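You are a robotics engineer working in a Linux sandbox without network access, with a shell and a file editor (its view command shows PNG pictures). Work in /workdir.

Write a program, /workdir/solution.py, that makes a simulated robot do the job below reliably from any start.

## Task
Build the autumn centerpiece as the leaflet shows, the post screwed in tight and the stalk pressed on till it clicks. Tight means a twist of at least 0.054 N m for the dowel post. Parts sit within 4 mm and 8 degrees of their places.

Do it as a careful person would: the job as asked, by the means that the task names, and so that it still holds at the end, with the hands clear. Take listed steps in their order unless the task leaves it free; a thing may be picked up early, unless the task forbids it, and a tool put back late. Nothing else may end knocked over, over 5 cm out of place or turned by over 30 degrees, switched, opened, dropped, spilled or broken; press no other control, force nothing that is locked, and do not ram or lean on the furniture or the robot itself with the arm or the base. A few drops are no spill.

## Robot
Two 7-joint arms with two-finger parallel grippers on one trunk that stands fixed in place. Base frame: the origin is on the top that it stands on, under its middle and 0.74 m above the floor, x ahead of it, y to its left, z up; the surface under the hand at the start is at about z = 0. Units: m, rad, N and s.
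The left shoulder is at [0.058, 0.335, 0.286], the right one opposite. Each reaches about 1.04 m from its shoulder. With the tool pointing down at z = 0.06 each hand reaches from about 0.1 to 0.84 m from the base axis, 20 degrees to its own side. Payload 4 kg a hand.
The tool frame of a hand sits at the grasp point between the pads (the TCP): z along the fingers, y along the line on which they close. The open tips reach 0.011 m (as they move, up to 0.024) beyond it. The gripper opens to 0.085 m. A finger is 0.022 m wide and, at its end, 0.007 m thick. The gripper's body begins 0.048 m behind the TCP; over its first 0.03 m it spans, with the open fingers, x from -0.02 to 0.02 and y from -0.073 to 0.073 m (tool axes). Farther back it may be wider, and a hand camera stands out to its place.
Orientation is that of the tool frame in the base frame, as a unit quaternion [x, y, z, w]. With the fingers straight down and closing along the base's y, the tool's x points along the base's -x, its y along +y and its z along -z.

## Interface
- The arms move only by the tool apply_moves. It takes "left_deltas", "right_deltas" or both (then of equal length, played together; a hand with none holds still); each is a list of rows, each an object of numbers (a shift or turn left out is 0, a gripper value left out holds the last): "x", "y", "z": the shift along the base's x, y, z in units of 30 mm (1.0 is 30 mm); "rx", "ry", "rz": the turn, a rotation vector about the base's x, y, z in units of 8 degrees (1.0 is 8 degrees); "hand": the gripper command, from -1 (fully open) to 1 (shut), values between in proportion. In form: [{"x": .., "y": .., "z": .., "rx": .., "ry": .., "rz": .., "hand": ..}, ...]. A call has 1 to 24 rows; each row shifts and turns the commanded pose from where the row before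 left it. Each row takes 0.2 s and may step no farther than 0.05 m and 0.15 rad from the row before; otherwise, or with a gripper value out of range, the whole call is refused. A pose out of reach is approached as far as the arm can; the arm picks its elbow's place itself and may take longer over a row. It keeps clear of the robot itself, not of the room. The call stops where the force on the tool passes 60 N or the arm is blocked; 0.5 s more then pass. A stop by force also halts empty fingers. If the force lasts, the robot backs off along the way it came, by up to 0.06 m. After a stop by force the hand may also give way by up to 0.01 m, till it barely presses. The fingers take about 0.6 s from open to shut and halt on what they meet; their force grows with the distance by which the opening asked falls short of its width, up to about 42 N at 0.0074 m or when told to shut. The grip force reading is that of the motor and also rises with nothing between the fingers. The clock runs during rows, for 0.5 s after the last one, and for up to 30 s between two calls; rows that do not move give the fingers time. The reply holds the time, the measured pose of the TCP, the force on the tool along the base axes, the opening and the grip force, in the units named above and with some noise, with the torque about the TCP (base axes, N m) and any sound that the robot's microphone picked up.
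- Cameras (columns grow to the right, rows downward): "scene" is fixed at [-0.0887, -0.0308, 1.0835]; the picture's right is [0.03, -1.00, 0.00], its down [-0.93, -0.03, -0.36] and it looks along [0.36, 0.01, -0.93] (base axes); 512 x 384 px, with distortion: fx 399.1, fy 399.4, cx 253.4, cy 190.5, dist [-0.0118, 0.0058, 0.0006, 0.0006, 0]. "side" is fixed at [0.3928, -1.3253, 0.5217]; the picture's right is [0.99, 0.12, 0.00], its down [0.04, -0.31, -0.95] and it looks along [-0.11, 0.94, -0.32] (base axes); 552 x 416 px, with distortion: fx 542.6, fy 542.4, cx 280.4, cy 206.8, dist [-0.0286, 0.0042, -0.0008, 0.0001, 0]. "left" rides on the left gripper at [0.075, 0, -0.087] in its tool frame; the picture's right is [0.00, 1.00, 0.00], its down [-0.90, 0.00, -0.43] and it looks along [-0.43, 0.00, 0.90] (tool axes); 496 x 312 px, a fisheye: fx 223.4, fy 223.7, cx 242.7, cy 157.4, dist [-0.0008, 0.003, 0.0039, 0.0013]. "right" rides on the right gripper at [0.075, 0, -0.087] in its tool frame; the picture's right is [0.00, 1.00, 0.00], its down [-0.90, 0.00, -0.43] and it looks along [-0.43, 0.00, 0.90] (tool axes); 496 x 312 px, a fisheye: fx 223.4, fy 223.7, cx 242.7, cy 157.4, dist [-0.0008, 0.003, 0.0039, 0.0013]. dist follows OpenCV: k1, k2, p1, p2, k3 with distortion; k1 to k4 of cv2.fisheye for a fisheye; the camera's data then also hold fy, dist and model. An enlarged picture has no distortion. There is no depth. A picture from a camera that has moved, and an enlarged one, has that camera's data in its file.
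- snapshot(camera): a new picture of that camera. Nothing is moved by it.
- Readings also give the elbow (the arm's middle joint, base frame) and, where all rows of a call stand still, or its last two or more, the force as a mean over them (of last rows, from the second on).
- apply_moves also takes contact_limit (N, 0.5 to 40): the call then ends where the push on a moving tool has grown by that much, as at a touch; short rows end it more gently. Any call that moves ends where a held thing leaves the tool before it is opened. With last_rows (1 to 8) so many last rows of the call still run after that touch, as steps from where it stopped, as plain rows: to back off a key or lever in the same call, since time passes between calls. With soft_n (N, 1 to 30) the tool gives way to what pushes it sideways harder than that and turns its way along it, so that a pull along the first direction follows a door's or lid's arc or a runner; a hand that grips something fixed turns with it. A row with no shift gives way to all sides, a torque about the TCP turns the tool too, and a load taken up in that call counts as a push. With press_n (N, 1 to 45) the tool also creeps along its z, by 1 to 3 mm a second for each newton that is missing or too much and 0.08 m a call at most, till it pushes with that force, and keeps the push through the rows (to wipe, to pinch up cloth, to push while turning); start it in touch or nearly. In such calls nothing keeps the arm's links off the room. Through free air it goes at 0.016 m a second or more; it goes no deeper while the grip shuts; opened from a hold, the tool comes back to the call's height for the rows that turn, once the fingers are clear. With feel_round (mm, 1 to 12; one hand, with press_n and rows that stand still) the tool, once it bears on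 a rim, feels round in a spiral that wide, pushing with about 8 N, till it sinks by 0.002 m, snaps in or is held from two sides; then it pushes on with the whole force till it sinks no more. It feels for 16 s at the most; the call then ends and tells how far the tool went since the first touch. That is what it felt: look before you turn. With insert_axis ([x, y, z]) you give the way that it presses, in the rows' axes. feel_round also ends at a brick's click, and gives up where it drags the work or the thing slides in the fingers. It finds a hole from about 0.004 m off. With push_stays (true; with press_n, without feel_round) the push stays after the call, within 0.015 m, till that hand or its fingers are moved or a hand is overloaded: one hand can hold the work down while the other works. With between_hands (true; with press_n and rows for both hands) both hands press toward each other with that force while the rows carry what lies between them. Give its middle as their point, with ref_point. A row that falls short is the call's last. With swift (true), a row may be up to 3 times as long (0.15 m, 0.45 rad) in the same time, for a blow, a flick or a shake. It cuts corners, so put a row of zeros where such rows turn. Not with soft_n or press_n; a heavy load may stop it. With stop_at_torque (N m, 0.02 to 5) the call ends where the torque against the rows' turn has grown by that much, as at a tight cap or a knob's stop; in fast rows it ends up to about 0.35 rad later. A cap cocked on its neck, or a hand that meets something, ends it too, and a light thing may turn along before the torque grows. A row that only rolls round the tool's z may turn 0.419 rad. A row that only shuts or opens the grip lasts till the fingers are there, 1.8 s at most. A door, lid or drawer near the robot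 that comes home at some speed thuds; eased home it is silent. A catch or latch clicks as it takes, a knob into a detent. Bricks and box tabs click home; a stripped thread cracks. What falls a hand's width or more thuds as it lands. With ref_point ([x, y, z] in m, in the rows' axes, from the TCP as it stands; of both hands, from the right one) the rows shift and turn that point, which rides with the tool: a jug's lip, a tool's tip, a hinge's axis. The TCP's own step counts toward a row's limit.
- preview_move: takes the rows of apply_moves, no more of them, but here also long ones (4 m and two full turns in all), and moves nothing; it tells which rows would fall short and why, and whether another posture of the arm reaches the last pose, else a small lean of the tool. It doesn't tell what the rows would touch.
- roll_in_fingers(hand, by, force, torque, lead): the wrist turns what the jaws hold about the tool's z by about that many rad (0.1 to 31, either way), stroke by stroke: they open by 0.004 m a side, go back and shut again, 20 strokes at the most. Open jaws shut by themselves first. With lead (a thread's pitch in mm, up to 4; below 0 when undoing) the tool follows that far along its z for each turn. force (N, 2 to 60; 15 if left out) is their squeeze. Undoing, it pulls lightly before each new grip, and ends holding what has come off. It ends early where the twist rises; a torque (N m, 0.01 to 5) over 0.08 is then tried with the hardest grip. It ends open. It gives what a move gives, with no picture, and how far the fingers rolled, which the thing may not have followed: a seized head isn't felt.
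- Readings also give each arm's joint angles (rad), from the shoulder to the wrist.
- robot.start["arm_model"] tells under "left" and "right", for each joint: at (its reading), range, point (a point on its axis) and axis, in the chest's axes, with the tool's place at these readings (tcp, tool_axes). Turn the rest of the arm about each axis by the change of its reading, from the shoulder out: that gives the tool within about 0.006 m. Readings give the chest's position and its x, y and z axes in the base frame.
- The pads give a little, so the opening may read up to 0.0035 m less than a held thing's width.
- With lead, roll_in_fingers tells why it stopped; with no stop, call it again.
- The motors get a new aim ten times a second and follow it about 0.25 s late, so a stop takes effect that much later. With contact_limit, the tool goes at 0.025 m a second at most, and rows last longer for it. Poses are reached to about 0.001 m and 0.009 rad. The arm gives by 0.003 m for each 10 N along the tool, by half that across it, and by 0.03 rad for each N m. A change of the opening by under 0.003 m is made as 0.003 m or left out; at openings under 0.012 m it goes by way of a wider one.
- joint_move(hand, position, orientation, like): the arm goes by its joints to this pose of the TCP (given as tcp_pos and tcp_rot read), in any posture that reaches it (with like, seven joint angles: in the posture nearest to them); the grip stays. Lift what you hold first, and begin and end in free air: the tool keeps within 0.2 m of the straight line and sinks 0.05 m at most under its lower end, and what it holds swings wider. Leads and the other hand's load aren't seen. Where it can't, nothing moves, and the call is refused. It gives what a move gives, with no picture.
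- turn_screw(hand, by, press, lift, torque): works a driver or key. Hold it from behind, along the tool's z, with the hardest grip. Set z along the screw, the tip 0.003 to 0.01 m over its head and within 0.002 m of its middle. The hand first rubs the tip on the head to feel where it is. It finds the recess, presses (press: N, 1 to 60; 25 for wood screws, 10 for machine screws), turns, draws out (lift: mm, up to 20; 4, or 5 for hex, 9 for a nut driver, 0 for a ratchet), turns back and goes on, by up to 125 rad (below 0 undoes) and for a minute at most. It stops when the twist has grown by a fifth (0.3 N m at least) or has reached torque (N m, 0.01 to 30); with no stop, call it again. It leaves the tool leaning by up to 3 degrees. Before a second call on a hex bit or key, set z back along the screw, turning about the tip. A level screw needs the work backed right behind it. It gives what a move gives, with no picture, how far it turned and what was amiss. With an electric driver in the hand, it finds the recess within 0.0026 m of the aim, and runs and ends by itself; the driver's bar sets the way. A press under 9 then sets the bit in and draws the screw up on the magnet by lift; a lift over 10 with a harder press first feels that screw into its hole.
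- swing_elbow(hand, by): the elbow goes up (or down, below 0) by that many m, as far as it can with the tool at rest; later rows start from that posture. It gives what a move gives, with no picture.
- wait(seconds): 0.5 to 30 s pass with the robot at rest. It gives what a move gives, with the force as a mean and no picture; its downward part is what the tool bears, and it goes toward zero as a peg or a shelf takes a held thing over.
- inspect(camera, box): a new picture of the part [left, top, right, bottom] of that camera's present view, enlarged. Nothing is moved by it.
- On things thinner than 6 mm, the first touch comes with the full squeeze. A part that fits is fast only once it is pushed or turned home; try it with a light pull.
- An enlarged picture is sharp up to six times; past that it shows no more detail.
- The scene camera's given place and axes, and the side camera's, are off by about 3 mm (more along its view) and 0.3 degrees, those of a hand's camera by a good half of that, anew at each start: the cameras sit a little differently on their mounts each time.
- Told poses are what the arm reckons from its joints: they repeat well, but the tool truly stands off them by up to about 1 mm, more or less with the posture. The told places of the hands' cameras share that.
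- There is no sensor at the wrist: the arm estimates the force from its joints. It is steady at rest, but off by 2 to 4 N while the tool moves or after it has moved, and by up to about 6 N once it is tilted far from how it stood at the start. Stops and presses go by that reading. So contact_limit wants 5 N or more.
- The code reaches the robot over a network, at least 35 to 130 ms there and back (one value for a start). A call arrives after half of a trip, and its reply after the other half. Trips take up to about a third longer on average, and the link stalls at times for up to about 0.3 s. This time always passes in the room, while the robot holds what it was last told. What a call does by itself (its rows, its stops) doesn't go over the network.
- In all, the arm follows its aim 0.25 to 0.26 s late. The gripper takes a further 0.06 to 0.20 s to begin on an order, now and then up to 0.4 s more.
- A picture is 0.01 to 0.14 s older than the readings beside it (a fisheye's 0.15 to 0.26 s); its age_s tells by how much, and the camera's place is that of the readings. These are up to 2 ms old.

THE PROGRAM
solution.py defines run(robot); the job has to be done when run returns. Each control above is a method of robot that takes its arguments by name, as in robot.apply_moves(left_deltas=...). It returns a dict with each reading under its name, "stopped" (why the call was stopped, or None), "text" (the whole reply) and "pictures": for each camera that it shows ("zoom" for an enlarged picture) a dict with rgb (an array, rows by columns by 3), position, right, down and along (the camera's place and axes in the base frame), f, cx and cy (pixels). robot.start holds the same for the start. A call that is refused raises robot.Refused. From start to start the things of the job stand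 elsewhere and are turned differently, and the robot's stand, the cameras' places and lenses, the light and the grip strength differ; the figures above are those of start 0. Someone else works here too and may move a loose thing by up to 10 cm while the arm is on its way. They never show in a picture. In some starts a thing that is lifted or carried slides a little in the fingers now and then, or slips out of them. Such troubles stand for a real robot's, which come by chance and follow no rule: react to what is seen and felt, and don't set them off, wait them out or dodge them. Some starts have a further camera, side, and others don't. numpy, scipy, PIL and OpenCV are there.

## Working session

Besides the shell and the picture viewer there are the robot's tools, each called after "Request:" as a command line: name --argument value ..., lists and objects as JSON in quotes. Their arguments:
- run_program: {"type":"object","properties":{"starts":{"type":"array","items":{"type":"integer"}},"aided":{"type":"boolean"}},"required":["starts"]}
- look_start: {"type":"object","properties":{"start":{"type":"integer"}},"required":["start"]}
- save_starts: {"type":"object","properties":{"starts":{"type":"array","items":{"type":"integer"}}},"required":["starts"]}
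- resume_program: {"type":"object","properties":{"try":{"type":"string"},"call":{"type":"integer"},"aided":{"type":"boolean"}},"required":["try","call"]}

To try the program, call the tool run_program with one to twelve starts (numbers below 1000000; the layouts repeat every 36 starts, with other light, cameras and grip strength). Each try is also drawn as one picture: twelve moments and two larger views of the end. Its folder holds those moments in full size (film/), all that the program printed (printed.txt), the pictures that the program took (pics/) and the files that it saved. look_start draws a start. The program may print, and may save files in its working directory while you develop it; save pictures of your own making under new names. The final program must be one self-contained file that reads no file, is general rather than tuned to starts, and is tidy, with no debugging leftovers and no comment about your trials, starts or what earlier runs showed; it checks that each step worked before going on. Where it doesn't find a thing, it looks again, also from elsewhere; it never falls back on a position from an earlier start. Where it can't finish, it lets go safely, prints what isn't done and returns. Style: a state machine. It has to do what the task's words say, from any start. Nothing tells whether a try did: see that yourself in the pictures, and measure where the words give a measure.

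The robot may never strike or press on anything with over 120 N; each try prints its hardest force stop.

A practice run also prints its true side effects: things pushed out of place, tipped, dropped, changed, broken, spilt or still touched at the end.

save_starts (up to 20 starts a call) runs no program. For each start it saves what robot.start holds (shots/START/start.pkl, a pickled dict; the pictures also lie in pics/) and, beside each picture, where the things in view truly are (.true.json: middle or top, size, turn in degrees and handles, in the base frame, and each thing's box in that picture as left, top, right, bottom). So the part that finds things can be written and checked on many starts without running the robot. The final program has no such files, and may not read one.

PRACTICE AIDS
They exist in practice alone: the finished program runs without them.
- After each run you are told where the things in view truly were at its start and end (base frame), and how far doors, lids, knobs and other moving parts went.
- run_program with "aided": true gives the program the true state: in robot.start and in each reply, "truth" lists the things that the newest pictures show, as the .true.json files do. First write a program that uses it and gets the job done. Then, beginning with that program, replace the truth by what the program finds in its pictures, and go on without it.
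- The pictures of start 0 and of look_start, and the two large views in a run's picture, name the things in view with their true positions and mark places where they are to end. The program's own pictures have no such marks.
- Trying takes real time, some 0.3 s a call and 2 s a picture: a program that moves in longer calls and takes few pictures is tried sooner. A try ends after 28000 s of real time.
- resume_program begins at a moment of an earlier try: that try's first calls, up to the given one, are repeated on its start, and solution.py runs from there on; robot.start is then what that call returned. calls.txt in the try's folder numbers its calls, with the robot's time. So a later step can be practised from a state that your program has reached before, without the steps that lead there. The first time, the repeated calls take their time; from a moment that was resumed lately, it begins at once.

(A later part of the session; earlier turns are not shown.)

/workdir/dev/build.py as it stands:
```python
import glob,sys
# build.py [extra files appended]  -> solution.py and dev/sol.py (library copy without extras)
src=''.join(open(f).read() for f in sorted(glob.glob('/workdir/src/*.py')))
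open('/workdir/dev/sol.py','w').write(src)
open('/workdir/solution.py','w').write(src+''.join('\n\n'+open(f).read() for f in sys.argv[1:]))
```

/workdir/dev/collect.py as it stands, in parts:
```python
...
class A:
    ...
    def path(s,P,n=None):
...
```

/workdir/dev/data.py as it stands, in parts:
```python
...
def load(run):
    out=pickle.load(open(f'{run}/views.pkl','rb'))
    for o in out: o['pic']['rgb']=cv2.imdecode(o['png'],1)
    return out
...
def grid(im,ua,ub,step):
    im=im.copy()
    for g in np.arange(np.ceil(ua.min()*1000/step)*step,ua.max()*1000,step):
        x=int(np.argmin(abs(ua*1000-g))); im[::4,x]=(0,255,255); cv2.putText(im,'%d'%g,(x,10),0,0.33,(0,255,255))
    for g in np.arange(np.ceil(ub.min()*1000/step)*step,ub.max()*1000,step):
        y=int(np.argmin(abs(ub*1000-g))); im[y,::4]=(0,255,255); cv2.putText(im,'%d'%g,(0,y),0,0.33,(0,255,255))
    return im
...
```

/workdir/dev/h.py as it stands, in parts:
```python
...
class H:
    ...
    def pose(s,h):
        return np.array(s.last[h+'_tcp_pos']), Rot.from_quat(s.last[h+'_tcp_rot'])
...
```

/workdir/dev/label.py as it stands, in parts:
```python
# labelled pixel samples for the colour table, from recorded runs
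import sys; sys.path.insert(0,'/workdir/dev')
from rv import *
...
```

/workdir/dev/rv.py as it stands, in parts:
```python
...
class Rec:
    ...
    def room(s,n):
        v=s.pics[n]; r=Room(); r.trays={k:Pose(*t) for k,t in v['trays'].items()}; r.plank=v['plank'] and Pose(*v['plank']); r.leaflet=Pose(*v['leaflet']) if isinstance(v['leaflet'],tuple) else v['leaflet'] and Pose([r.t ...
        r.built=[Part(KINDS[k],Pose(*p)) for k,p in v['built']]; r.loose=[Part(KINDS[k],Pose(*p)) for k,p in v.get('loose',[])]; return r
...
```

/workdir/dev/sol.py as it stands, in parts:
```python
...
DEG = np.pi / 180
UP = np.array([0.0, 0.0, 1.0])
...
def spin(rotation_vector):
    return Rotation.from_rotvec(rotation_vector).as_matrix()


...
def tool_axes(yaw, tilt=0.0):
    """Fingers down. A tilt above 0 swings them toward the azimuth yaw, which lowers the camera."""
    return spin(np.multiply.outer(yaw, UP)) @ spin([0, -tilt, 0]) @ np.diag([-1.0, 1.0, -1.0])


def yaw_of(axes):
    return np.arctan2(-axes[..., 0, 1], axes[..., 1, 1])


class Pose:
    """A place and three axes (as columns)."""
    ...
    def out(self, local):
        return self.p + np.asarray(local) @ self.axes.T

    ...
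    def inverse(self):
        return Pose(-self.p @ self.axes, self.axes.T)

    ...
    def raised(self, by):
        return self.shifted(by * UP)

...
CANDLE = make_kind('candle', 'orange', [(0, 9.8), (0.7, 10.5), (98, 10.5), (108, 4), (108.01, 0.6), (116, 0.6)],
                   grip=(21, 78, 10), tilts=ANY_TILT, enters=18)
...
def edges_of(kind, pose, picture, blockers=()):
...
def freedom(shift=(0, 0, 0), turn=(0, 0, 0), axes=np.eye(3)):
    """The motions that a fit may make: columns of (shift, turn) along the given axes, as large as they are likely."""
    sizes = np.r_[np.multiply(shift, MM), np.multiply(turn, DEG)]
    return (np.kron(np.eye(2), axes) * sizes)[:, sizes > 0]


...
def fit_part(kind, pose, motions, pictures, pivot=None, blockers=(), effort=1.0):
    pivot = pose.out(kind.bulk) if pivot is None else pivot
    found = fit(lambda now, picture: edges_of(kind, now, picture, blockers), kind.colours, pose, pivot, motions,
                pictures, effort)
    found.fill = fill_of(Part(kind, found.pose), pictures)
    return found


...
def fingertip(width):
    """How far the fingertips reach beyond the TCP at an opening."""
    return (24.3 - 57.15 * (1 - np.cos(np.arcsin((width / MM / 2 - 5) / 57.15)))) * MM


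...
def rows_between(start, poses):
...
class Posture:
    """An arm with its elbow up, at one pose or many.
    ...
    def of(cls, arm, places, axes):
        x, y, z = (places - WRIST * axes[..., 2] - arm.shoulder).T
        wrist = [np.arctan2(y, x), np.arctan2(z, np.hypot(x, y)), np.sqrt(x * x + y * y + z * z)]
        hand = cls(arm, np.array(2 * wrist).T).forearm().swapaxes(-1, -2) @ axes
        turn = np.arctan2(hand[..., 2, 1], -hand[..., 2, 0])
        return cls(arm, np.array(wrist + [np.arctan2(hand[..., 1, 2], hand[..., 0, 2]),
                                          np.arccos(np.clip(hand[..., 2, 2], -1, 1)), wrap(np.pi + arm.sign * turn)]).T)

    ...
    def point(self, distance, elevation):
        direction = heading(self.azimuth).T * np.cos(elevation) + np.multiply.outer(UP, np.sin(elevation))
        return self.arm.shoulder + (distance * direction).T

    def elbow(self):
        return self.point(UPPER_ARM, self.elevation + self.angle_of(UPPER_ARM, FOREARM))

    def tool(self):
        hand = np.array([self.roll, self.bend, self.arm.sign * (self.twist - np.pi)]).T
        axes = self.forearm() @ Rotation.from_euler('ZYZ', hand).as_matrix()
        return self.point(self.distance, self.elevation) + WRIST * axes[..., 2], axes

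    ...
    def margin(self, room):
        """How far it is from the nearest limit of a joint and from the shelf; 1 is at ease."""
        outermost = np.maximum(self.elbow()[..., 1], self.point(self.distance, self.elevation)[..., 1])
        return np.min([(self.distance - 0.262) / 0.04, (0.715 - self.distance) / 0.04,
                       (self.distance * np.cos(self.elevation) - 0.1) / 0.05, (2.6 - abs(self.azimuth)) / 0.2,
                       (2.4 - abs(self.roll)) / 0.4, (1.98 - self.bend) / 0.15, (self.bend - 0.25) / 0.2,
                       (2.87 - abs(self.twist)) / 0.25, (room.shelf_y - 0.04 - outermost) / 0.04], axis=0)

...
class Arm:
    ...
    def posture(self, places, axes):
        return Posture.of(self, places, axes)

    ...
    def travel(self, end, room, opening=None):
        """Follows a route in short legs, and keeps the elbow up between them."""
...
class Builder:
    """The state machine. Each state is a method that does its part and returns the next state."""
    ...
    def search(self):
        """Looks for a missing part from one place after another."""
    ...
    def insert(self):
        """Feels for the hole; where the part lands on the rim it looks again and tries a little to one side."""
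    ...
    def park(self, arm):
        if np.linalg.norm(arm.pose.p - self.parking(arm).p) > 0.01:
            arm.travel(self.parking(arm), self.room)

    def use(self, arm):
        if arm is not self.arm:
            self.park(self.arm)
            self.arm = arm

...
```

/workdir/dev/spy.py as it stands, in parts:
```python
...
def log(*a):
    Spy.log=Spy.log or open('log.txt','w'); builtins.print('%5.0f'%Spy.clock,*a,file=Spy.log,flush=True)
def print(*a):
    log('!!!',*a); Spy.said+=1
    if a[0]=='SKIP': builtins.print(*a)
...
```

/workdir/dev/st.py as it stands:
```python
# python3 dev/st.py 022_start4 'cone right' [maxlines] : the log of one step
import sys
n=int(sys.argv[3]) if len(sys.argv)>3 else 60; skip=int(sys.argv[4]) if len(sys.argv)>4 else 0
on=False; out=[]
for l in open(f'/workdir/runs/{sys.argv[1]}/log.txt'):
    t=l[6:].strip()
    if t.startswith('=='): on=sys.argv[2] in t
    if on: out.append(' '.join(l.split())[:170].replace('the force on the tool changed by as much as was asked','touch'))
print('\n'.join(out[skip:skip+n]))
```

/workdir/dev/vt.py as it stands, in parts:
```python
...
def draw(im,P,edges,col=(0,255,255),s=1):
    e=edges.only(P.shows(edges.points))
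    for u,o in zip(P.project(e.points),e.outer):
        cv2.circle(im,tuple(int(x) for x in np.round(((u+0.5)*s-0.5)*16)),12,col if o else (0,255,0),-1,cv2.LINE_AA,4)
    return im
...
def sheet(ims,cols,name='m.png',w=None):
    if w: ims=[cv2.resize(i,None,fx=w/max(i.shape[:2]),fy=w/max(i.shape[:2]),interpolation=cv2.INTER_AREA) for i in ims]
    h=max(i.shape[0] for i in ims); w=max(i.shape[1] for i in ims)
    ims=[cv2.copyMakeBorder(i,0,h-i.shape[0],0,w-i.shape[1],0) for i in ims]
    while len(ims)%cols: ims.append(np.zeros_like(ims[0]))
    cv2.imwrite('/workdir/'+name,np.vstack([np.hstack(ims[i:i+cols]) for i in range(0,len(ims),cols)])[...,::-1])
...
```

View /workdir/m.png

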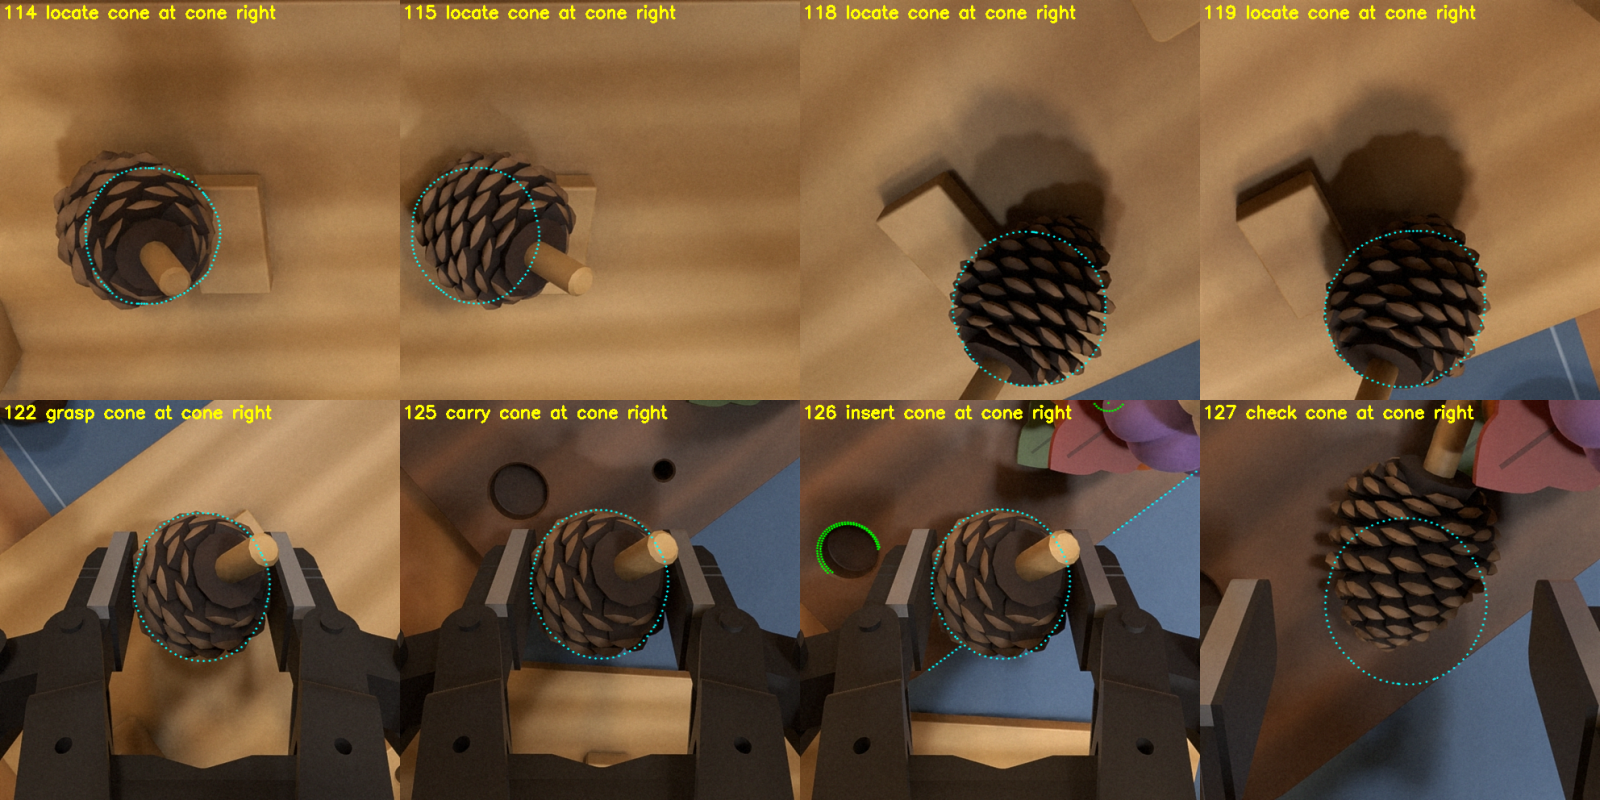

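```bash
cd /workdir && python3 dev/st.py 022_start1 'stalk' 40 | cut -c1-130; echo;  python3 dev/st.py 022_start2 'cone at cone right' 50 | cut -c1-130; echo; python3 dev/st.py 022_start11 'large leaf' 14 | cut -c1-130
```

```text
556 == stalk at post #278 real 1050
572 locate stalk pics [73, 74] 1.43(1.42)+0.89 at [ 466.8 -409.7 16.0] tilt 94
572 plan right tilt -90 price 3.0 w 15 cost 6.2+7.2 open 37 drop 0 #289
596 load d[-0.0 0.1 -1.7] 1.4deg stalk pics [77] 0.94(0.94)+0.60 at [ 466.0 -409.8 52.8] tilt 95
615 guide post pics [78, 79] 0.71(0.71)+0.50 err [-1.2 0.7 0.0] tilt 0/0
615 load d[-1.7 -0.1 0.2] 2.9deg stalk pics [80] 1.15(1.15)+0.68 at [ 326.5 -203.0 191.5] tilt 3
615 !!! carry: the stalk cannot be brought to its place in this grip
615 recover #310
635 load d[-0.1 -0.1 0.0] 0.3deg stalk pics [81] 0.99(0.99)+0.62 at [202.1 -59.9 28.9] tilt 97
635 set_down #319
638 apply_moves #321 stopped in row 8 (right hand): touch F [ 3.8 0.5 -0.8] z 29.5
638 leave #321
640 == stalk at post #323 real 1188
665 locate stalk pics [82, 83] 1.49(1.46)+0.89 at [200.8 -59.8 7.7] tilt 94
665 plan left tilt -90 price 2.1 w 15 cost 3.6+5.4 open 37 drop 0 #337
690 load d[ 0.3 0.0 -0.9] 1.1deg stalk pics [86] 1.14(1.14)+0.83 at [200.9 -60.5 43.9] tilt 94
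690 preview: left hand would fall short: row 17, 18, 19, 20, 21, 22, 23, 24 (row 17: the arm would meet the other arm; short by 0.
690 preview: left hand would fall short: row 18, 19, 20, 21, 22, 23, 24 (row 18: the arm would meet the other arm; short by 0.028 
690 preview: left hand would fall short: row 18, 19, 20, 21, 22, 23, 24 (row 18: the arm would meet the other arm; short by 0.014 
690 preview: left hand would fall short: row 18, 19, 20, 21, 22, 23, 24 (row 18: the arm would meet the other arm; short by 0.005 
690 preview: left hand would fall short: row 19, 20, 21, 22, 23, 24 (row 19: the arm would meet the other arm; short by 0.013 m an
704 guide post pics [87] 0.73(0.73)+0.50 err [-0.6 0.3 0.0] tilt 0/0
704 load d[ 0.3 0.0 -0.5] 0.1deg stalk pics [88] 1.22(1.22)+0.94 at [246.0 -86.6 194.5] tilt 0
709 load d[ 0.1 -0.1 -0.1] 0.2deg stalk pics [89] 1.22(1.22)+0.95 at [ 335.1 -125.9 188.5] tilt 0
709 guide post pics [87, 89] 0.81(0.74)+0.50 err [ 0.2 0.3 -0.2] tilt 0/0
714 insert foot z 150.3 F [-0.8 -3.5 2.7] w 18.0 #367
714 press #367
716 apply_moves #368 stopped in row 10 (left hand): touch heard: snap F [ 0.0 -2.4 3.2] z 161.6

680 == cone at cone right #364 real 1289
698 locate cone pics [94, 95] 1.25(1.22)+0.97 err [-0.1 -0.4 -0.3] tilt 0/0
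698 plan right tilt 30 price 0.0 w 42 cost 0.1+1.7 open 57 drop 0 #376
707 apply_moves #377 heard: thud F [-0.5 -1.3 1.1] z 140.2
710 ~~ moved pegged pine cone [ 412.0 -264.0 44.0] -> [ 324.0 -320.0 30.0] tilt 0 108 yaw -155.0 -134.0
710 FAILED cone pics [97] 0.10(0.10)+0.00 err [92.0 54.1 14.0] tilt 0/108
710 !!! grasp: the cone has moved
710 recover #379
712 == cone at cone right #381 real 1319
718 FAILED cone pics [98, 99] 0.93(0.88)+0.31 err [-4.8 -3.4 1.3] tilt 75/108
718 !!! locate: the cone is not where it was
718 recover #387
726 == cone at cone right #389 real 1339
732 locate cone pics [101, 102] 1.38(1.38)+0.82 err [-1.7 -1.3 -0.1] tilt 107/108
732 plan right stopover tilt 120 price 5.0 w 42 cost 5.4+1.4 open 57 drop 0 #397
762 load d[ 0.4 -0.5 0.1] 0.7deg cone pics [105] 1.21(1.21)+0.50 err [-0.3 -0.8 -0.7] tilt 107/108
772 load d[ 0.1 0.0 -0.2] 0.0deg cone pics [106] 1.15(1.15)+0.46 err [ 0.5 -1.3 -0.5] tilt 85/86
772 set_down #409
775 apply_moves #411 stopped in row 8 (right hand): touch F [-0.9 -1.5 2.7] z 32.0
775 leave #411
778 == cone at cone right #413 real 1425
786 ~~ moved pegged pine cone [ 415.0 -119.0 41.0] -> [ 424.0 -119.0 21.0] tilt 86 108 yaw 140.0 15.0
788 locate cone pics [107, 108] 1.03(0.97)+0.96 err [ 4.0 -0.7 -2.0] tilt 61/108
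788 plan right tilt 55 price 2.7 w 42 cost 4.7+1.2 open 57 drop 0 #422
811 load d[ 1.3 -0.5 0.8] 0.5deg cone pics [111] 0.60(0.60)+0.89 err [ 2.1 -2.0 -2.7] tilt 64/108
828 guide plank pics [112, 113] 0.91(0.78)+0.46 err [-1.2 0.2 -1.6] tilt 0/0
828 load d[0.2 0.1 0.1] 0.4deg cone pics [114] 0.89(0.89)+0.80 err [1.6 3.0 0.7] tilt 0/51
833 load d[ 1.9 -5.3 -9.1] 29.9deg cone pics [115] 0.87(0.87)+0.78 err [-2.0 10.0 -1.8] tilt 30/51
833 guide plank pics [112, 113, 115] 0.94(0.79)+0.46 err [-1.2 0.1 -1.6] tilt 0/0
836 apply_moves #450 stopped in row 4 (right hand): touch the right forearm leant on something, up to 65 N F [-2.4 1.3 -3.0] z 77.
836 !!! insert: the right arm was stopped on its way: stopped in row 4 (right hand): touch; the commanded pose now lies on
836 recover #450
838 wait #451 the right forearm leant on something, up to 6 N F [ 0.5 3.0 -2.4] z 77.1
839 !!! carry: the cone cannot be brought to its place in this grip
839 recover #452
851 load d[-0.2 0.4 -1.0] 1.1deg cone pics [116] 0.82(0.82)+0.91 err [ 4.8 2.1 -9.6] tilt 85/116
851 set_down #458
854 leave #460
857 == cone at cone right #462 real 1536
866 ~~ moved pegged pine cone [ 411.0 -121.0 51.0] -> [ 412.0 -114.0 21.0] tilt 116 108 yaw -69.0 -49.0
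868 locate cone pics [117, 118] 1.35(1.35)+0.91 err [ 0.0 -1.1 -0.8] tilt 107/108
868 plan right tilt 65 price 1.5 w 42 cost 3.4+4.6 open 57 drop 0 #472
894 load d[ 0.6 -0.3 0.3] 1.1deg cone pics [121] 1.24(1.24)+0.92 err [-0.9 -0.2 0.4] tilt 106/108
911 guide plank pics [122, 123] 0.90(0.73)+0.55 err [-0.9 -0.2 -1.2] tilt 0/0
911 load d[-0.4 -0.7 0.3] 1.3deg cone pics [124] 1.11(1.11)+0.83 err [-0.8 -0.2 -1.2] tilt 1/4
916 load d[-0.2 0.0 -0.1] 0.1deg cone pics [125] 1.09(1.09)+0.81 err [-0.7 0.4 -0.9] tilt 0/4
916 guide plank pics [122, 123, 125] 0.91(0.71)+0.54 err [-0.6 -0.3 -1.0] tilt 0/0
921 apply_moves #501 stopped in row 7 (right hand): touch F [-1.3 1.5 -1.1] z 68.7
921 load d[-0.2 0.0 -0.2] 0.3deg cone pics [126] 1.12(1.12)+0.82 err [-1.4 0.6 -0.1] tilt 0/4
921 guide plank pics [122, 123, 126] 0.83(0.60)+0.48 err [-1.0 -0.1 -1.3] tilt 0/0

234 == large leaf at post #76 real 550
242 locate large leaf pics [25, 26] 1.36(1.32)+1.00 err [ 0.0 -1.1 -1.4] tilt 1/0
242 plan left tilt -24 price 0.0 w 48 cost 2.7+4.0 open 64 drop 12 #85
263 load d[ 0.6 -0.1 -0.6] 0.7deg large leaf pics [29] 1.25(1.25)+1.00 err [-1.0 0.1 -1.6] tilt 0/1
263 !!! carry: the large leaf cannot be brought to its place in this grip
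263 recover #95
282 load d[ 0.2 -0.1 -0.4] 0.9deg large leaf pics [30] 1.25(1.25)+0.98 err [-0.8 -0.3 -1.0] tilt 1/1
282 set_down #105
284 leave #107
286 == large leaf at post #109 real 630
296 ~~ moved large wooden leaf [347.0 289.0 46.0] -> [346.0 289.0 21.0] tilt 1 0 yaw 90.0 90.0
298 locate large leaf pics [31, 32] 1.38(1.34)+1.00 err [ 0.0 0.6 -1.3] tilt 0/0
298 plan left tilt -24 price 0.0 w 48 cost 2.5+4.0 open 64 drop 12 #119
318 load d[ 1.2 -0.0 0.1] 0.9deg large leaf pics [35] 1.22(1.22)+0.99 err [-0.4 1.5 -1.9] tilt 1/3
```

```bash
cd /workdir && python3 dev/st.py 022_start5 'stalk' 24 | cut -c1-130; echo;  python3 dev/st.py 022_start5 'yellow' 50 | cut -c1-130; grep -h "moved pegged" runs/0{18,20,22}_start*/log.txt | sed 's/.*tilt//' | awk '{print $2}' | sort -n | uniq -c | tr '\n' ';'
```

```text
535 == stalk at post #271 real 1014
550 locate stalk pics [73, 74] 1.05(1.04)+0.69 at [ 511.3 -512.0 7.9] tilt 95
550 plan right tilt -75 price 2.4 w 15 cost 5.8+6.2 open 30 drop 0 #282
570 load d[-0.6 -0.3 0.4] 1.7deg stalk pics [77] 0.90(0.90)+0.36 at [ 510.5 -512.3 43.4] tilt 95
580 apply_moves #295 stopped in row 13 (right hand): the held thing left the tool heard: thud F [-0.2 -1.4 -1.3] z 192.9
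580 !!! carry: the right arm was stopped on its way: stopped in row 13 (right hand): the held thing left the tool; the commanded p
580 recover #295
583 == stalk at post #297 real 1098
583 search #297
588 == stalk at post #301 real 1104
596 locate stalk pics [79, 80] 1.16(1.04)+0.78 at [ 357.1 -186.5 7.6] tilt 93
596 plan right stopover tilt -90 price 7.4 w 15 cost 12.0+0.4 open 30 drop 0 #309
619 load d[0.0 0.0 0.4] 1.2deg stalk pics [83] 1.18(1.18)+0.89 at [ 357.7 -187.2 43.2] tilt 92
628 load d[ 0.0 0.0 -0.2] 0.8deg stalk pics [84] 0.99(0.99)+0.67 at [142.2 159.8 29.0] tilt 98
628 set_down #323
630 leave #325
633 == stalk at post #327 real 1169
658 locate stalk pics [85, 86] 1.24(1.22)+0.90 at [142.6 160.0 8.4] tilt 95
658 plan left tilt -60 price 2.7 w 15 cost 5.4+5.0 open 37 drop 0 #341
673 load d[-2.0 0.2 4.1] 0.6deg stalk pics [89] 1.06(1.06)+0.73 at [138.4 160.6 40.7] tilt 95
673 preview: left hand would fall short: row 22, 23, 24 (row 22: the arm would meet the other arm; short by 0.021 m and 0.105 rad;
673 preview: left hand would fall short: row 22, 23, 24 (row 22: the arm would meet the other arm; short by 0.011 m and 0.052 rad;
688 guide post pics [90, 91] 0.87(0.86)+0.50 err [ 0.8 0.1 -0.1] tilt 0/0
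688 load d[ 0.7 -0.1 -0.4] 1.4deg stalk pics [92] 1.29(1.29)+0.77 at [223.6 -61.4 194.5] tilt 1

994 == yellow dahlia at dahlia middle #539 real 1727
1009 locate yellow dahlia pics [134, 135] 1.21(1.16)+0.64 err [ 0.4 -0.3 0.7] tilt 0/0
1009 plan right tilt 30 price 0.3 w 41 cost 0.6+0.3 open 52 drop 0 #549
1024 load d[-0.6 -0.0 0.2] 0.3deg yellow dahlia pics [138] 1.33(1.33)+0.47 err [-0.5 -0.2 0.1] tilt 1/0
1038 guide plank pics [139, 140] 1.15(1.12)+0.52 err [ 1.1 -0.2 -1.1] tilt 0/0
1038 load d[0.0 0.0 0.2] 0.1deg yellow dahlia pics [141] 1.43(1.43)+0.64 err [ 0.7 0.6 -0.0] tilt 0/1
1042 load d[ 0.1 -0.0 -0.1] 0.2deg yellow dahlia pics [142] 1.41(1.41)+0.63 err [0.2 0.3 0.2] tilt 0/1
1042 guide plank pics [139, 140, 142] 1.21(1.18)+0.54 err [ 0.8 -0.0 -1.0] tilt 0/0
1047 apply_moves #573 stopped in row 8 (right hand): touch F [-0.7 0.1 -2.1] z 91.8
1047 load d[ 0.8 -0.0 -1.7] 0.8deg yellow dahlia pics [143] 1.35(1.35)+0.61 err [-1.2 0.4 1.2] tilt 1/1
1047 guide plank pics [139, 140, 143] 1.21(1.19)+0.51 err [ 0.9 -0.1 -1.2] tilt 0/0
1052 apply_moves #577 stopped in row 6 (right hand): touch F [ 0.8 -0.3 -0.2] z 93.4
1052 load d[-0.4 0.0 1.9] 0.6deg yellow dahlia pics [144] 1.37(1.37)+0.64 err [ 0.3 0.3 -0.5] tilt 1/1
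1052 guide plank pics [139, 140, 144] 1.20(1.17)+0.54 err [ 0.9 -0.1 -1.3] tilt 0/0
1057 apply_moves #581 stopped in row 8 (right hand): touch F [-0.6 -0.7 -0.5] z 91.9
1057 load d[ 0.2 -0.0 -1.5] 0.5deg yellow dahlia pics [145] 1.37(1.37)+0.60 err [-0.4 0.8 1.0] tilt 1/1
1057 guide plank pics [139, 140, 145] 1.22(1.19)+0.52 err [ 1.0 -0.1 -1.2] tilt 0/0
1062 apply_moves #585 stopped in row 8 (right hand): touch F [ 0.7 -0.9 1.2] z 92.1
1062 load d[ 0.1 -0.0 -0.0] 0.1deg yellow dahlia pics [146] 1.38(1.38)+0.62 err [-1.0 0.2 1.2] tilt 0/0
1062 guide plank pics [139, 140, 146] 1.20(1.18)+0.53 err [ 0.9 -0.2 -1.2] tilt 0/0
1067 apply_moves #589 stopped in row 7 (right hand): touch F [-0.1 0.5 -1.2] z 93.8
1067 load d[-0.5 0.0 1.8] 0.4deg yellow dahlia pics [147] 1.36(1.36)+0.65 err [-0.3 0.0 -0.4] tilt 1/0
1067 guide plank pics [139, 140, 147] 1.21(1.18)+0.53 err [ 0.8 -0.1 -1.2] tilt 0/0
1072 apply_moves #593 stopped in row 9 (right hand): touch F [ 0.6 -1.9 -0.5] z 92.3
1072 load d[ 0.4 -0.0 -1.6] 1.0deg yellow dahlia pics [148] 1.39(1.39)+0.62 err [-0.6 0.5 0.1] tilt 1/1
1072 guide plank pics [139, 140, 148] 1.20(1.20)+0.52 err [ 0.9 -0.2 -1.2] tilt 0/0
1077 apply_moves #597 stopped in row 7 (right hand): touch F [-1.0 -0.6 0.7] z 93.7
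1077 load d[-0.1 0.0 1.5] 0.2deg yellow dahlia pics [149] 1.38(1.38)+0.65 err [ 0.7 0.0 -0.5] tilt 1/1
1077 guide plank pics [139, 140, 149] 1.22(1.19)+0.54 err [ 0.8 -0.2 -1.1] tilt 0/0
1082 apply_moves #601 stopped in row 8 (right hand): touch F [-1.2 1.2 -0.7] z 93.6
1082 load d[-0.0 0.0 -0.2] 0.7deg yellow dahlia pics [150] 1.41(1.41)+0.62 err [ 0.8 0.1 -0.5] tilt 1/1
1082 guide plank pics [139, 140, 150] 1.19(1.18)+0.54 err [ 1.0 -0.2 -1.2] tilt 0/0
1087 apply_moves #605 stopped in row 9 (right hand): touch F [ 0.0 -0.9 -0.4] z 93.6
1087 load d[0.2 0.0 0.1] 0.6deg yellow dahlia pics [151] 1.42(1.42)+0.63 err [ 0.6 -0.6 -0.6] tilt 1/0
1087 guide plank pics [139, 140, 151] 1.21(1.19)+0.53 err [ 0.9 -0.3 -1.2] tilt 0/0
1089 !!! insert: the yellow dahlia does not go in
1089 recover #607
1098 guide plank pics [152, 153] 1.14(1.14)+0.53 err [ 1.1 -0.3 -1.2] tilt 0/0
1098 load d[-0.5 0.1 0.2] 0.5deg yellow dahlia pics [154] 1.46(1.46)+0.66 err [ 1.3 -0.5 -1.0] tilt 0/1
1103 load d[-0.0 -0.0 -0.0] 0.2deg yellow dahlia pics [155] 1.40(1.40)+0.63 err [ 1.6 -0.6 -1.1] tilt 0/0
1103 guide plank pics [152, 153, 155] 1.15(1.13)+0.55 err [ 0.9 -0.2 -1.2] tilt 0/0
1108 insert foot z 22.6 F [0.7 1.4 0.1] w 40.3 #624
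1110 lower foot z 14.3 F [-3.0 -0.1 11.3] w 40.3 #626
1113 check yellow dahlia pics [156] 1.32(1.32)+0.69 err [ 1.6 -0.4 -0.4] tilt 0/0
    407 0;     12 3;      1 8;     90 64;    205 97;     95 99;     91 108;      1 113;      8 116;      1 149;
```

```bash
cd /workdir && cat > dev/landings.py <<'E'
import sys,glob,re
D={}
for run in sys.argv[1].split(','):
  for f in sorted(glob.glob(f'/workdir/runs/{run}_start*/log.txt')):
    n=0; step=None
    for l in open(f):
        t=l[6:].strip()
        if t.startswith('=='): step=t[3:].split(' at ')[0].split()[-1] if 'dahlia' in t else t[3:].split(' at ')[0]; n=0
        if t.startswith('guide'): n+=1
        if t.startswith('insert foot') or t.startswith('!!! insert'): D.setdefault(step,[]).append(n-2); n=0
for k,v in D.items(): print(k,''.join(str(min(x,9)) for x in v))
E
python3 dev/landings.py 020,022; python3 - <<'E'
import glob,json,collections
C=collections.Counter()
for f in glob.glob('/workdir/shots/*/**/*scene.true.json',recursive=True):
    T=json.load(open(f)); T=T if isinstance(T,list) else T.get('things',T)
    for t in T:
        if t.get('tilt',0)>5: C[(t['name'],t['tilt'])]+=1
print(sorted(C.items()))
E
grep -h "~~ moved" runs/0{18,20,21,22}_start*/log.txt | python3 -c "
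import sys,re,collections
C=collections.Counter()
for l in sys.stdin:
    m=re.search(r'moved (.*?) \[.*tilt (\d+) (\d+)',l)
    if m and int(m[3])>5: C[(m[1].split()[-1],int(m[3]))]+=1
print(sorted(C.items()))"
```

```text
post 00000000000000
large leaf 00000000000000
orange pumpkin 0000000000000
small leaf 0000000000000
lilac pumpkin 0000000000000
cream pumpkin 0000000000000
stalk 000000000000
cone 000000000000002010000000200
holder 10000000000000000000000000
dahlia 0180000000012100000000100009000314001000
candle 000000000000000000000000000000
[(('candle holder', 34), 1), (('candle holder', 90), 6), (('cream wooden pumpkin', 27), 1), (('cream wooden pumpkin', 28), 1), (('cream wooden pumpkin', 180), 2), (('lilac wooden pumpkin', 31), 1), (('lilac wooden pumpkin', 180), 1), (('orange wooden pumpkin', 30), 1), (('pegged pine cone', 108), 1)]
[(('cone', 8), 1), (('cone', 64), 90), (('cone', 97), 205), (('cone', 99), 95), (('cone', 108), 91), (('cone', 113), 1), (('cone', 116), 8), (('cone', 149), 1), (('dahlia', 70), 3), (('dahlia', 93), 3), (('dahlia', 180), 1), (('holder', 40), 47), (('holder', 41), 21), (('holder', 90), 3), (('post', 66), 1), (('post', 90), 7), (('post', 112), 1)]
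```

```bash
cd /workdir && cat > dev/exp6.py <<'E'
import pickle,re
def run(robot):
    B=Builder(robot); room=B.room; rng=np.random.default_rng(1); out=[]
    room.trays={'left':Pose([0.35,0.28,0]),'right':Pose([0.35,-0.28,0])}
    for arm in (B.left,B.right): B.park(arm)
    for arm in (B.left,B.right):
        arm.travel(Pose([0.35,0.2*arm.sign,0.3],tool_axes(0.0)),room); n=0
        while n<700:
            near=rng.random()<0.55
            p=np.array([rng.uniform(-0.05,0.2),arm.sign*rng.uniform(-0.1,0.25),rng.uniform(0.02,0.3)]) if near else np.array([rng.uniform(0.15,0.45),arm.sign*rng.uniform(-0.35,0.1),rng.uniform(0.05,0.3)])
            T=Pose(p,tool_axes(rng.uniform(0,2*np.pi),rng.choice([0,15,30,45,-30,-60,-90,60,90])*DEG))
            if arm.posture(T.p,T.axes).margin(room)<=0: continue
            first,last=(arm.posture(q.p,q.axes).values for q in (arm.aim,T))
            share=np.r_[np.linspace(0,0.6,8)[1:],np.linspace(0.6,1,18)[1:]][:,None]
            poses=[Pose(*pair) for pair in zip(*Posture(arm,first+share*(last-first)).tool())]
            try: text=robot.preview_move(**{f'{arm.side}_deltas':rows_between(arm.aim,poses)})['text']
            except robot.Refused: continue
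            n+=1; out.append(dict(side=arm.side,poses=[(q.p,q.axes) for q in poses],text=text[:400],other=(arm.other.pose.p,arm.other.pose.axes,arm.other.elbow)))
        B.park(arm)
    pickle.dump(out,open('prev.pkl','wb'))
E
python3 dev/build.py dev/exp6.py
```

```text
(no output)
```

Request:
run_program --starts '[0]' --aided true

```text
start 0: the program ran to its end; ended at 147 s after 1414 calls; force stops 0; side effects: none; picture: runs/023_start0/film.png
truly, at the start (base frame, m): centerpiece plank middle [0.257, -0.006, 0.016], turned 28.0 degrees; large wooden leaf middle [0.345, 0.241, 0.021], turned -90.0 degrees; orange wooden pumpkin middle [0.107, 0.228, 0.021], turned 102.0 degrees; small wooden leaf middle [0.347, -0.271, 0.021], turned -90.0 degrees; lilac wooden pumpkin middle [0.107, -0.205, 0.018], turned -77.0 degrees; cream wooden pumpkin middle [0.505, 0.321, 0.017], turned -126.0 degrees; candle holder middle [0.252, 0.28, 0.025], turned -90.0 degrees; dinner candle middle [0.445, 0.352, 0.063], turned -90.0 degrees; pegged pine cone middle [0.39, 0.341, 0.044], turned 11.0 degrees; candle holder middle [0.33, -0.48, 0.017], turned -176.0 degrees; dinner candle middle [0.445, -0.38, 0.063], turned -90.0 degrees; pegged pine cone middle [0.472, -0.302, 0.044], turned 93.0 degrees; red silk dahlia middle [0.255, 0.352, 0.04], turned -90.0 degrees; yellow silk dahlia middle [0.237, -0.344, 0.04], turned 77.0 degrees; pink silk dahlia middle [0.098, -0.474, 0.031], turned 90.0 degrees; dowel post middle [0.445, 0.28, 0.078], turned -90.0 degrees
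truly, at the end (base frame, m): centerpiece plank middle [0.257, -0.006, 0.016], turned 28.0 degrees; large wooden leaf middle [0.345, 0.241, 0.021], turned -90.0 degrees; orange wooden pumpkin middle [0.107, 0.228, 0.021], turned 102.0 degrees; small wooden leaf middle [0.347, -0.271, 0.021], turned -90.0 degrees; lilac wooden pumpkin middle [0.107, -0.205, 0.018], turned -77.0 degrees; cream wooden pumpkin middle [0.505, 0.321, 0.017], turned -126.0 degrees; candle holder middle [0.252, 0.28, 0.025], turned -90.0 degrees; dinner candle middle [0.445, 0.352, 0.063], turned -90.0 degrees; pegged pine cone middle [0.39, 0.341, 0.044], turned 11.0 degrees; candle holder middle [0.33, -0.48, 0.017], turned -176.0 degrees; dinner candle middle [0.445, -0.38, 0.063], turned -90.0 degrees; pegged pine cone middle [0.472, -0.302, 0.044], turned 93.0 degrees; red silk dahlia middle [0.255, 0.352, 0.04], turned -90.0 degrees; yellow silk dahlia middle [0.237, -0.344, 0.04], turned 77.0 degrees; pink silk dahlia middle [0.098, -0.474, 0.031], turned 90.0 degrees; dowel post middle [0.445, 0.28, 0.078], turned -90.0 degrees
```

View /workdir/start0/pics/000_side.png

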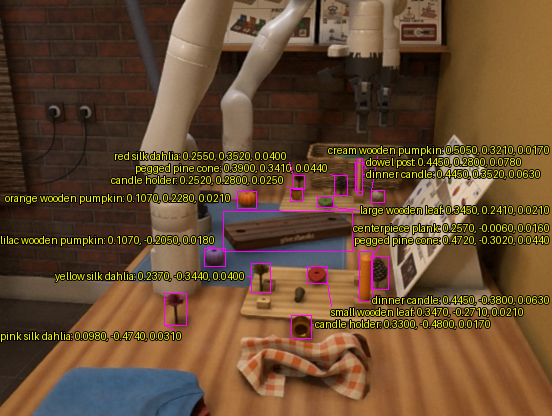

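```bash
cd /workdir && cat > dev/body.py <<'E'
import sys,pickle,re; sys.path.insert(0,'/workdir/dev')
from sol import *
import collections,types
D=pickle.load(open('runs/023_start0/prev.pkl','rb'))
C=collections.Counter(); S=[]
for d in D:
    sign=1 if d['side']=='left' else -1; arm=types.SimpleNamespace(sign=sign,shoulder=np.array([0.059,0.335*sign,0.286]))
    m=re.search(r'\(row (\d+): ([^;)]*)',d['text']); why=m[2] if m else 'ok'; C[why]+=1
    k=int(m[1])-1 if m else 24
    P=np.array([p for p,a in d['poses']]); A=np.array([a for p,a in d['poses']]); po=Posture.of(arm,P,A)
    pts=np.stack([P,po.point(po.distance,po.elevation),po.elbow(),P+A@[0.075,0,-0.1]],1)*[1,sign,1]
    S.append((why,k,pts,d['other'],sign))
print(C)
pickle.dump(S,open('/tmp/S.pkl','wb'))
import matplotlib; matplotlib.use('Agg'); import matplotlib.pyplot as plt
fig,ax=plt.subplots(2,2,figsize=(13,10))
for why,k,pts,_,sign in S:
    r=0 if 'body' in why else 1 if 'other' in why else None
    if r is None: continue
    q=pts[k,:3]; ax[r,0].plot(q[:,0],q[:,1],lw=0.4); ax[r,1].plot(q[:,0] if r==0 else q[:,1],q[:,2],lw=0.4); ax[r,0].plot(q[1,0],q[1,1],'k.',ms=3); ax[r,1].plot(q[1,0] if r==0 else q[1,1],q[1,2],'k.',ms=3)
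for a in ax.ravel(): a.set_aspect('equal'); a.grid()
plt.tight_layout(); plt.savefig('m.png',dpi=80)
E
python3 dev/body.py
```

```text
Counter({'ok': 1101, "the arm would meet the robot's body": 256, 'the arm would meet the other arm': 43})Traceback (most recent call last):
  File "/workdir/dev/body.py", line 15, in <module>
    import matplotlib; matplotlib.use('Agg'); import matplotlib.pyplot as plt
    ^^^^^^^^^^^^^^^^^
ModuleNotFoundError: No module named 'matplotlib'
```

```bash
cd /workdir && sed -i '/^import matplotlib/,$d' dev/body.py && cat >> dev/body.py <<'E'
from scipy.optimize import minimize,differential_evolution
def samples(pts):
    T,W,E,Cm=pts.transpose(1,0,2)
    hand=T[:,None]+np.array([0.1,0.25,0.45,0.7,1])[:,None]*(W-T)[:,None]; fore=W[:,None]+np.array([0.33,0.66,1])[:,None]*(E-W)[:,None]
    return np.concatenate([hand,fore,Cm[:,None]],1)
def seg(P,a,b):
    t=np.clip(((P-a)@(b-a))/((b-a)@(b-a)),0,1); return np.linalg.norm(P-a-t[...,None]*(b-a),axis=-1)
bad=samples(np.array([pts[k] for why,k,pts,_,_ in S if 'body' in why])); good=samples(np.vstack([pts[max(k-4,0):k] if k<24 else pts[6::3] for why,k,pts,_,_ in S]))
def gap(P,v): return (seg(P,np.array([v[0],0,0]),np.array([v[1],0,1.0]))-np.array([v[2],v[3],v[4],v[4],v[4],v[5],v[5],v[5],v[6]])).min(1)
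def loss(v): return np.abs(gap(bad,v)+0.003).mean()*1+np.maximum(-gap(good,v),0).mean()*10
r=differential_evolution(loss,[(-0.1,0.15),(-0.4,0.1)]+[(0.02,0.2)]*5,seed=0,maxiter=60,popsize=12); v=r.x; print(v.round(3),r.fun)
print('bad gaps',np.percentile(gap(bad,v),[0,5,25,50,75,90,95,100]).round(3),'good',np.percentile(gap(good,v),[0,0.2,1,2,5]).round(3))
g=gap(bad,v)
for i in np.argsort(-g)[:40:3]: print(g[i].round(3),(bad[i,[0,4,7]]*1000).round().astype(int).tolist())
E
python3 dev/body.py
```

```text
Counter({'ok': 1101, "the arm would meet the robot's body": 256, 'the arm would meet the other arm': 43})
[ 0.014 -0.237  0.082  0.082  0.07   0.045  0.051] 0.017106319384184526
bad gaps [-0.053 -0.02  -0.008 -0.002  0.006  0.013  0.017  0.295] good [-0.043 -0.015 -0.001  0.005  0.016]
0.295 [[-36, 376, 310], [22, 525, 538], [74, 260, 700]]
0.21 [[99, 249, 290], [251, 273, 522], [7, 352, 703]]
0.173 [[212, -279, 142], [140, -282, 411], [103, 2, 540]]
0.03 [[150, 35, 80], [-25, -182, 90], [-6, -69, 383]]
0.018 [[91, 75, 42], [141, -197, 73], [122, -74, 361]]
0.016 [[75, 93, 82], [184, -147, 172], [155, -34, 464]]
0.015 [[114, 58, 217], [-59, -149, 286], [-19, 17, 550]]
0.014 [[75, -45, 103], [75, -45, 382], [68, 121, 648]]
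0.013 [[50, 56, 174], [50, 59, 452], [56, 254, 699]]
0.012 [[43, 50, 231], [-29, 60, 500], [44, 288, 704]]
0.012 [[59, -74, 60], [272, -165, 215], [206, -9, 479]]
0.012 [[63, 54, 120], [275, -54, 265], [216, 52, 555]]
0.012 [[76, 27, 121], [192, -104, 338], [141, 65, 598]]
0.011 [[-3, 73, 312], [42, -56, 555], [54, 227, 693]]
```

```bash
cd /workdir && sed -i '/^r=differential/,$d' dev/body.py && cat >> dev/body.py <<'E'
for why,k,pts,o,sign in S:
    if 'other' in why:
        P=samples(pts[k:k+1])[0]; sh=np.array([0.059,-0.335,0.286]); el=o[2]*[1,sign,1]; wr=(o[0]-0.3095*o[1][:,2])*[1,sign,1]; tc=o[0]*[1,sign,1]
        d=[seg(P,a,b).min() for a,b in ((sh*[1,1,0],sh),(sh,el),(el,wr),(wr,tc))]
        print(np.round(d,2),(pts[k,1]*1000).round(),end=' | ')
print(el,wr)
E
python3 dev/body.py | fold -w 220
```

```text
Counter({'ok': 1101, "the arm would meet the robot's body": 256, 'the arm would meet the other arm': 43})
[0.18 0.09 0.17 0.21] [ 128. -282.  521.] | [0.13 0.07 0.25 0.19] [ 112. -288.  431.] | [0.14 0.13 0.26 0.21] [  58. -174.  506.] | [0.09 0.11 0.39 0.14] [ 153. -351.  228.] | [0.11 0.11 0.36 0.18] [  82. -231.  284.] | 
[0.11 0.09 0.32 0.28] [ 110. -258.  348.] | [0.11 0.08 0.29 0.13] [ 102. -264.  394.] | [0.26 0.27 0.22 0.13] [ 337. -298.  397.] | [0.11 0.11 0.33 0.25] [ 139. -267.  320.] | [0.11 0.08 0.31 0.22] [ 111. -279.  359.] | 
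[0.1  0.1  0.35 0.17] [  67. -233.  309.] | [0.11 0.09 0.32 0.25] [ 114. -262.  346.] | [0.11 0.11 0.36 0.28] [  83. -231.  300.] | [0.12 0.08 0.31 0.28] [ 103. -266.  368.] | [0.1  0.1  0.21 0.2 ] [ 182. -273.  461.] | 
[0.07 0.07 0.15 0.18] [ 200. -304.  510.] | [0.1  0.1  0.33 0.19] [ 155. -313.  297.] | [0.1  0.1  0.37 0.22] [ 140. -284.  257.] | [0.11 0.1  0.32 0.2 ] [ 156. -297.  331.] | [0.12 0.07 0.19 0.16] [  82. -272.  513.] | 
[0.11 0.08 0.3  0.12] [ 137. -306.  361.] | [0.11 0.09 0.33 0.29] [ 103. -254.  343.] | [0.1  0.09 0.34 0.34] [  43. -249.  345.] | [0.11 0.08 0.13 0.21] [ 155. -276.  564.] | [0.1  0.1  0.37 0.21] [ 116. -259.  253.] | 
[0.11 0.11 0.34 0.18] [  94. -234.  308.] | [0.11 0.07 0.17 0.21] [ 108. -286.  519.] | [0.09 0.11 0.23 0.2 ] [ 189. -286.  426.] | [0.11 0.09 0.32 0.21] [ 102. -260.  352.] | [0.11 0.08 0.33 0.31] [  80. -253.  351.] | 
[0.09 0.08 0.31 0.22] [ 140. -320.  333.] | [0.11 0.11 0.36 0.31] [  94. -234.  292.] | [0.1  0.09 0.35 0.33] [  53. -242.  321.] | [0.11 0.11 0.33 0.21] [ 161. -302.  306.] | [0.16 0.08 0.23 0.15] [ 133. -325.  433.] | 
[0.17 0.07 0.22 0.19] [ 131. -329.  437.] | [0.12 0.12 0.36 0.25] [  68. -220.  314.] | [0.12 0.12 0.36 0.23] [  59. -216.  286.] | [0.17 0.09 0.22 0.18] [ 153. -337.  424.] | [0.11 0.11 0.36 0.28] [ 127. -242.  283.] | 
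[0.08 0.1  0.21 0.22] [ 155. -305.  448.] | [0.1  0.1  0.26 0.22] [ 156. -301.  400.] | [0.18 0.09 0.24 0.2 ] [  37. -252.  482.] | [ 0.0581 -0.335   0.707 ] [ 0.32956224 -0.43063776  0.57989938]
```

```bash
cd /workdir && python3 dev/build.py && cat > dev/t9.py <<'E'
import sys; sys.path.insert(0,'/workdir/dev')
from rv import *
R=Rec('022_start3'); ims=[]
for n in (158,161,162):
    view=R[n]; kind=CANDLE
    inhand=R[158].tool.inverse()@R[158].load.pose
    guess=view.tool@inhand; pivot=view.tool.out([0,0,fingertip(view.opening)-kind.grip_depth])
    t=min((t for t in view.v['truth'] if 'dinner' in t['name']),key=lambda t:np.linalg.norm(t['centre']-guess.p))
    for rise,level,upright,turn in((0,.8,.8,1.5),(-.003,.8,1.5,1.5),(0,3,3,6),(0,8,8,15)):
        motions=np.c_[freedom((level,0.5,upright),axes=spin(yaw_of(view.tool.axes)*UP)),freedom(turn=(turn,turn,0),axes=guess.axes)]
        f=fit_part(kind,guess.raised(rise),motions,[view],pivot,effort=1.5)
        print(n,'%.2f+%.2f'%(f.support,f.fill),((f.pose.out([0,0,0.054])-t['centre'])*1000).round(1))
        if rise==0 and level<1:
            im=view.raw.copy(); draw(im,view,edges_of(kind,f.pose,view)); ims.append(im)
sheet(ims,3,w=530)
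E
python3 dev/t9.py
```

```text
158 0.87+0.82 [-0.7  1.3 -1. ]
158 0.88+0.85 [-1.2  2.1 -6.2]
158 0.85+0.81 [-1.5  2.7 -1.7]
158 0.90+0.87 [ -2.8   5.1 -11.6]
161 0.76+0.67 [-0.4 -1.1 -0.6]
161 0.74+0.70 [-0.7 -1.8 -4.2]
161 0.76+0.67 [-1.1 -2.6 -1.1]
161 0.77+0.67 [-1.2 -2.8 -1.3]
162 0.72+0.74 [-0.6 -1.2 -1.4]
162 0.72+0.75 [-0.8 -1.9 -4.9]
162 0.73+0.73 [-1.2 -2.8 -2. ]
162 0.74+0.73 [-1.6 -3.4 -2.5]
```

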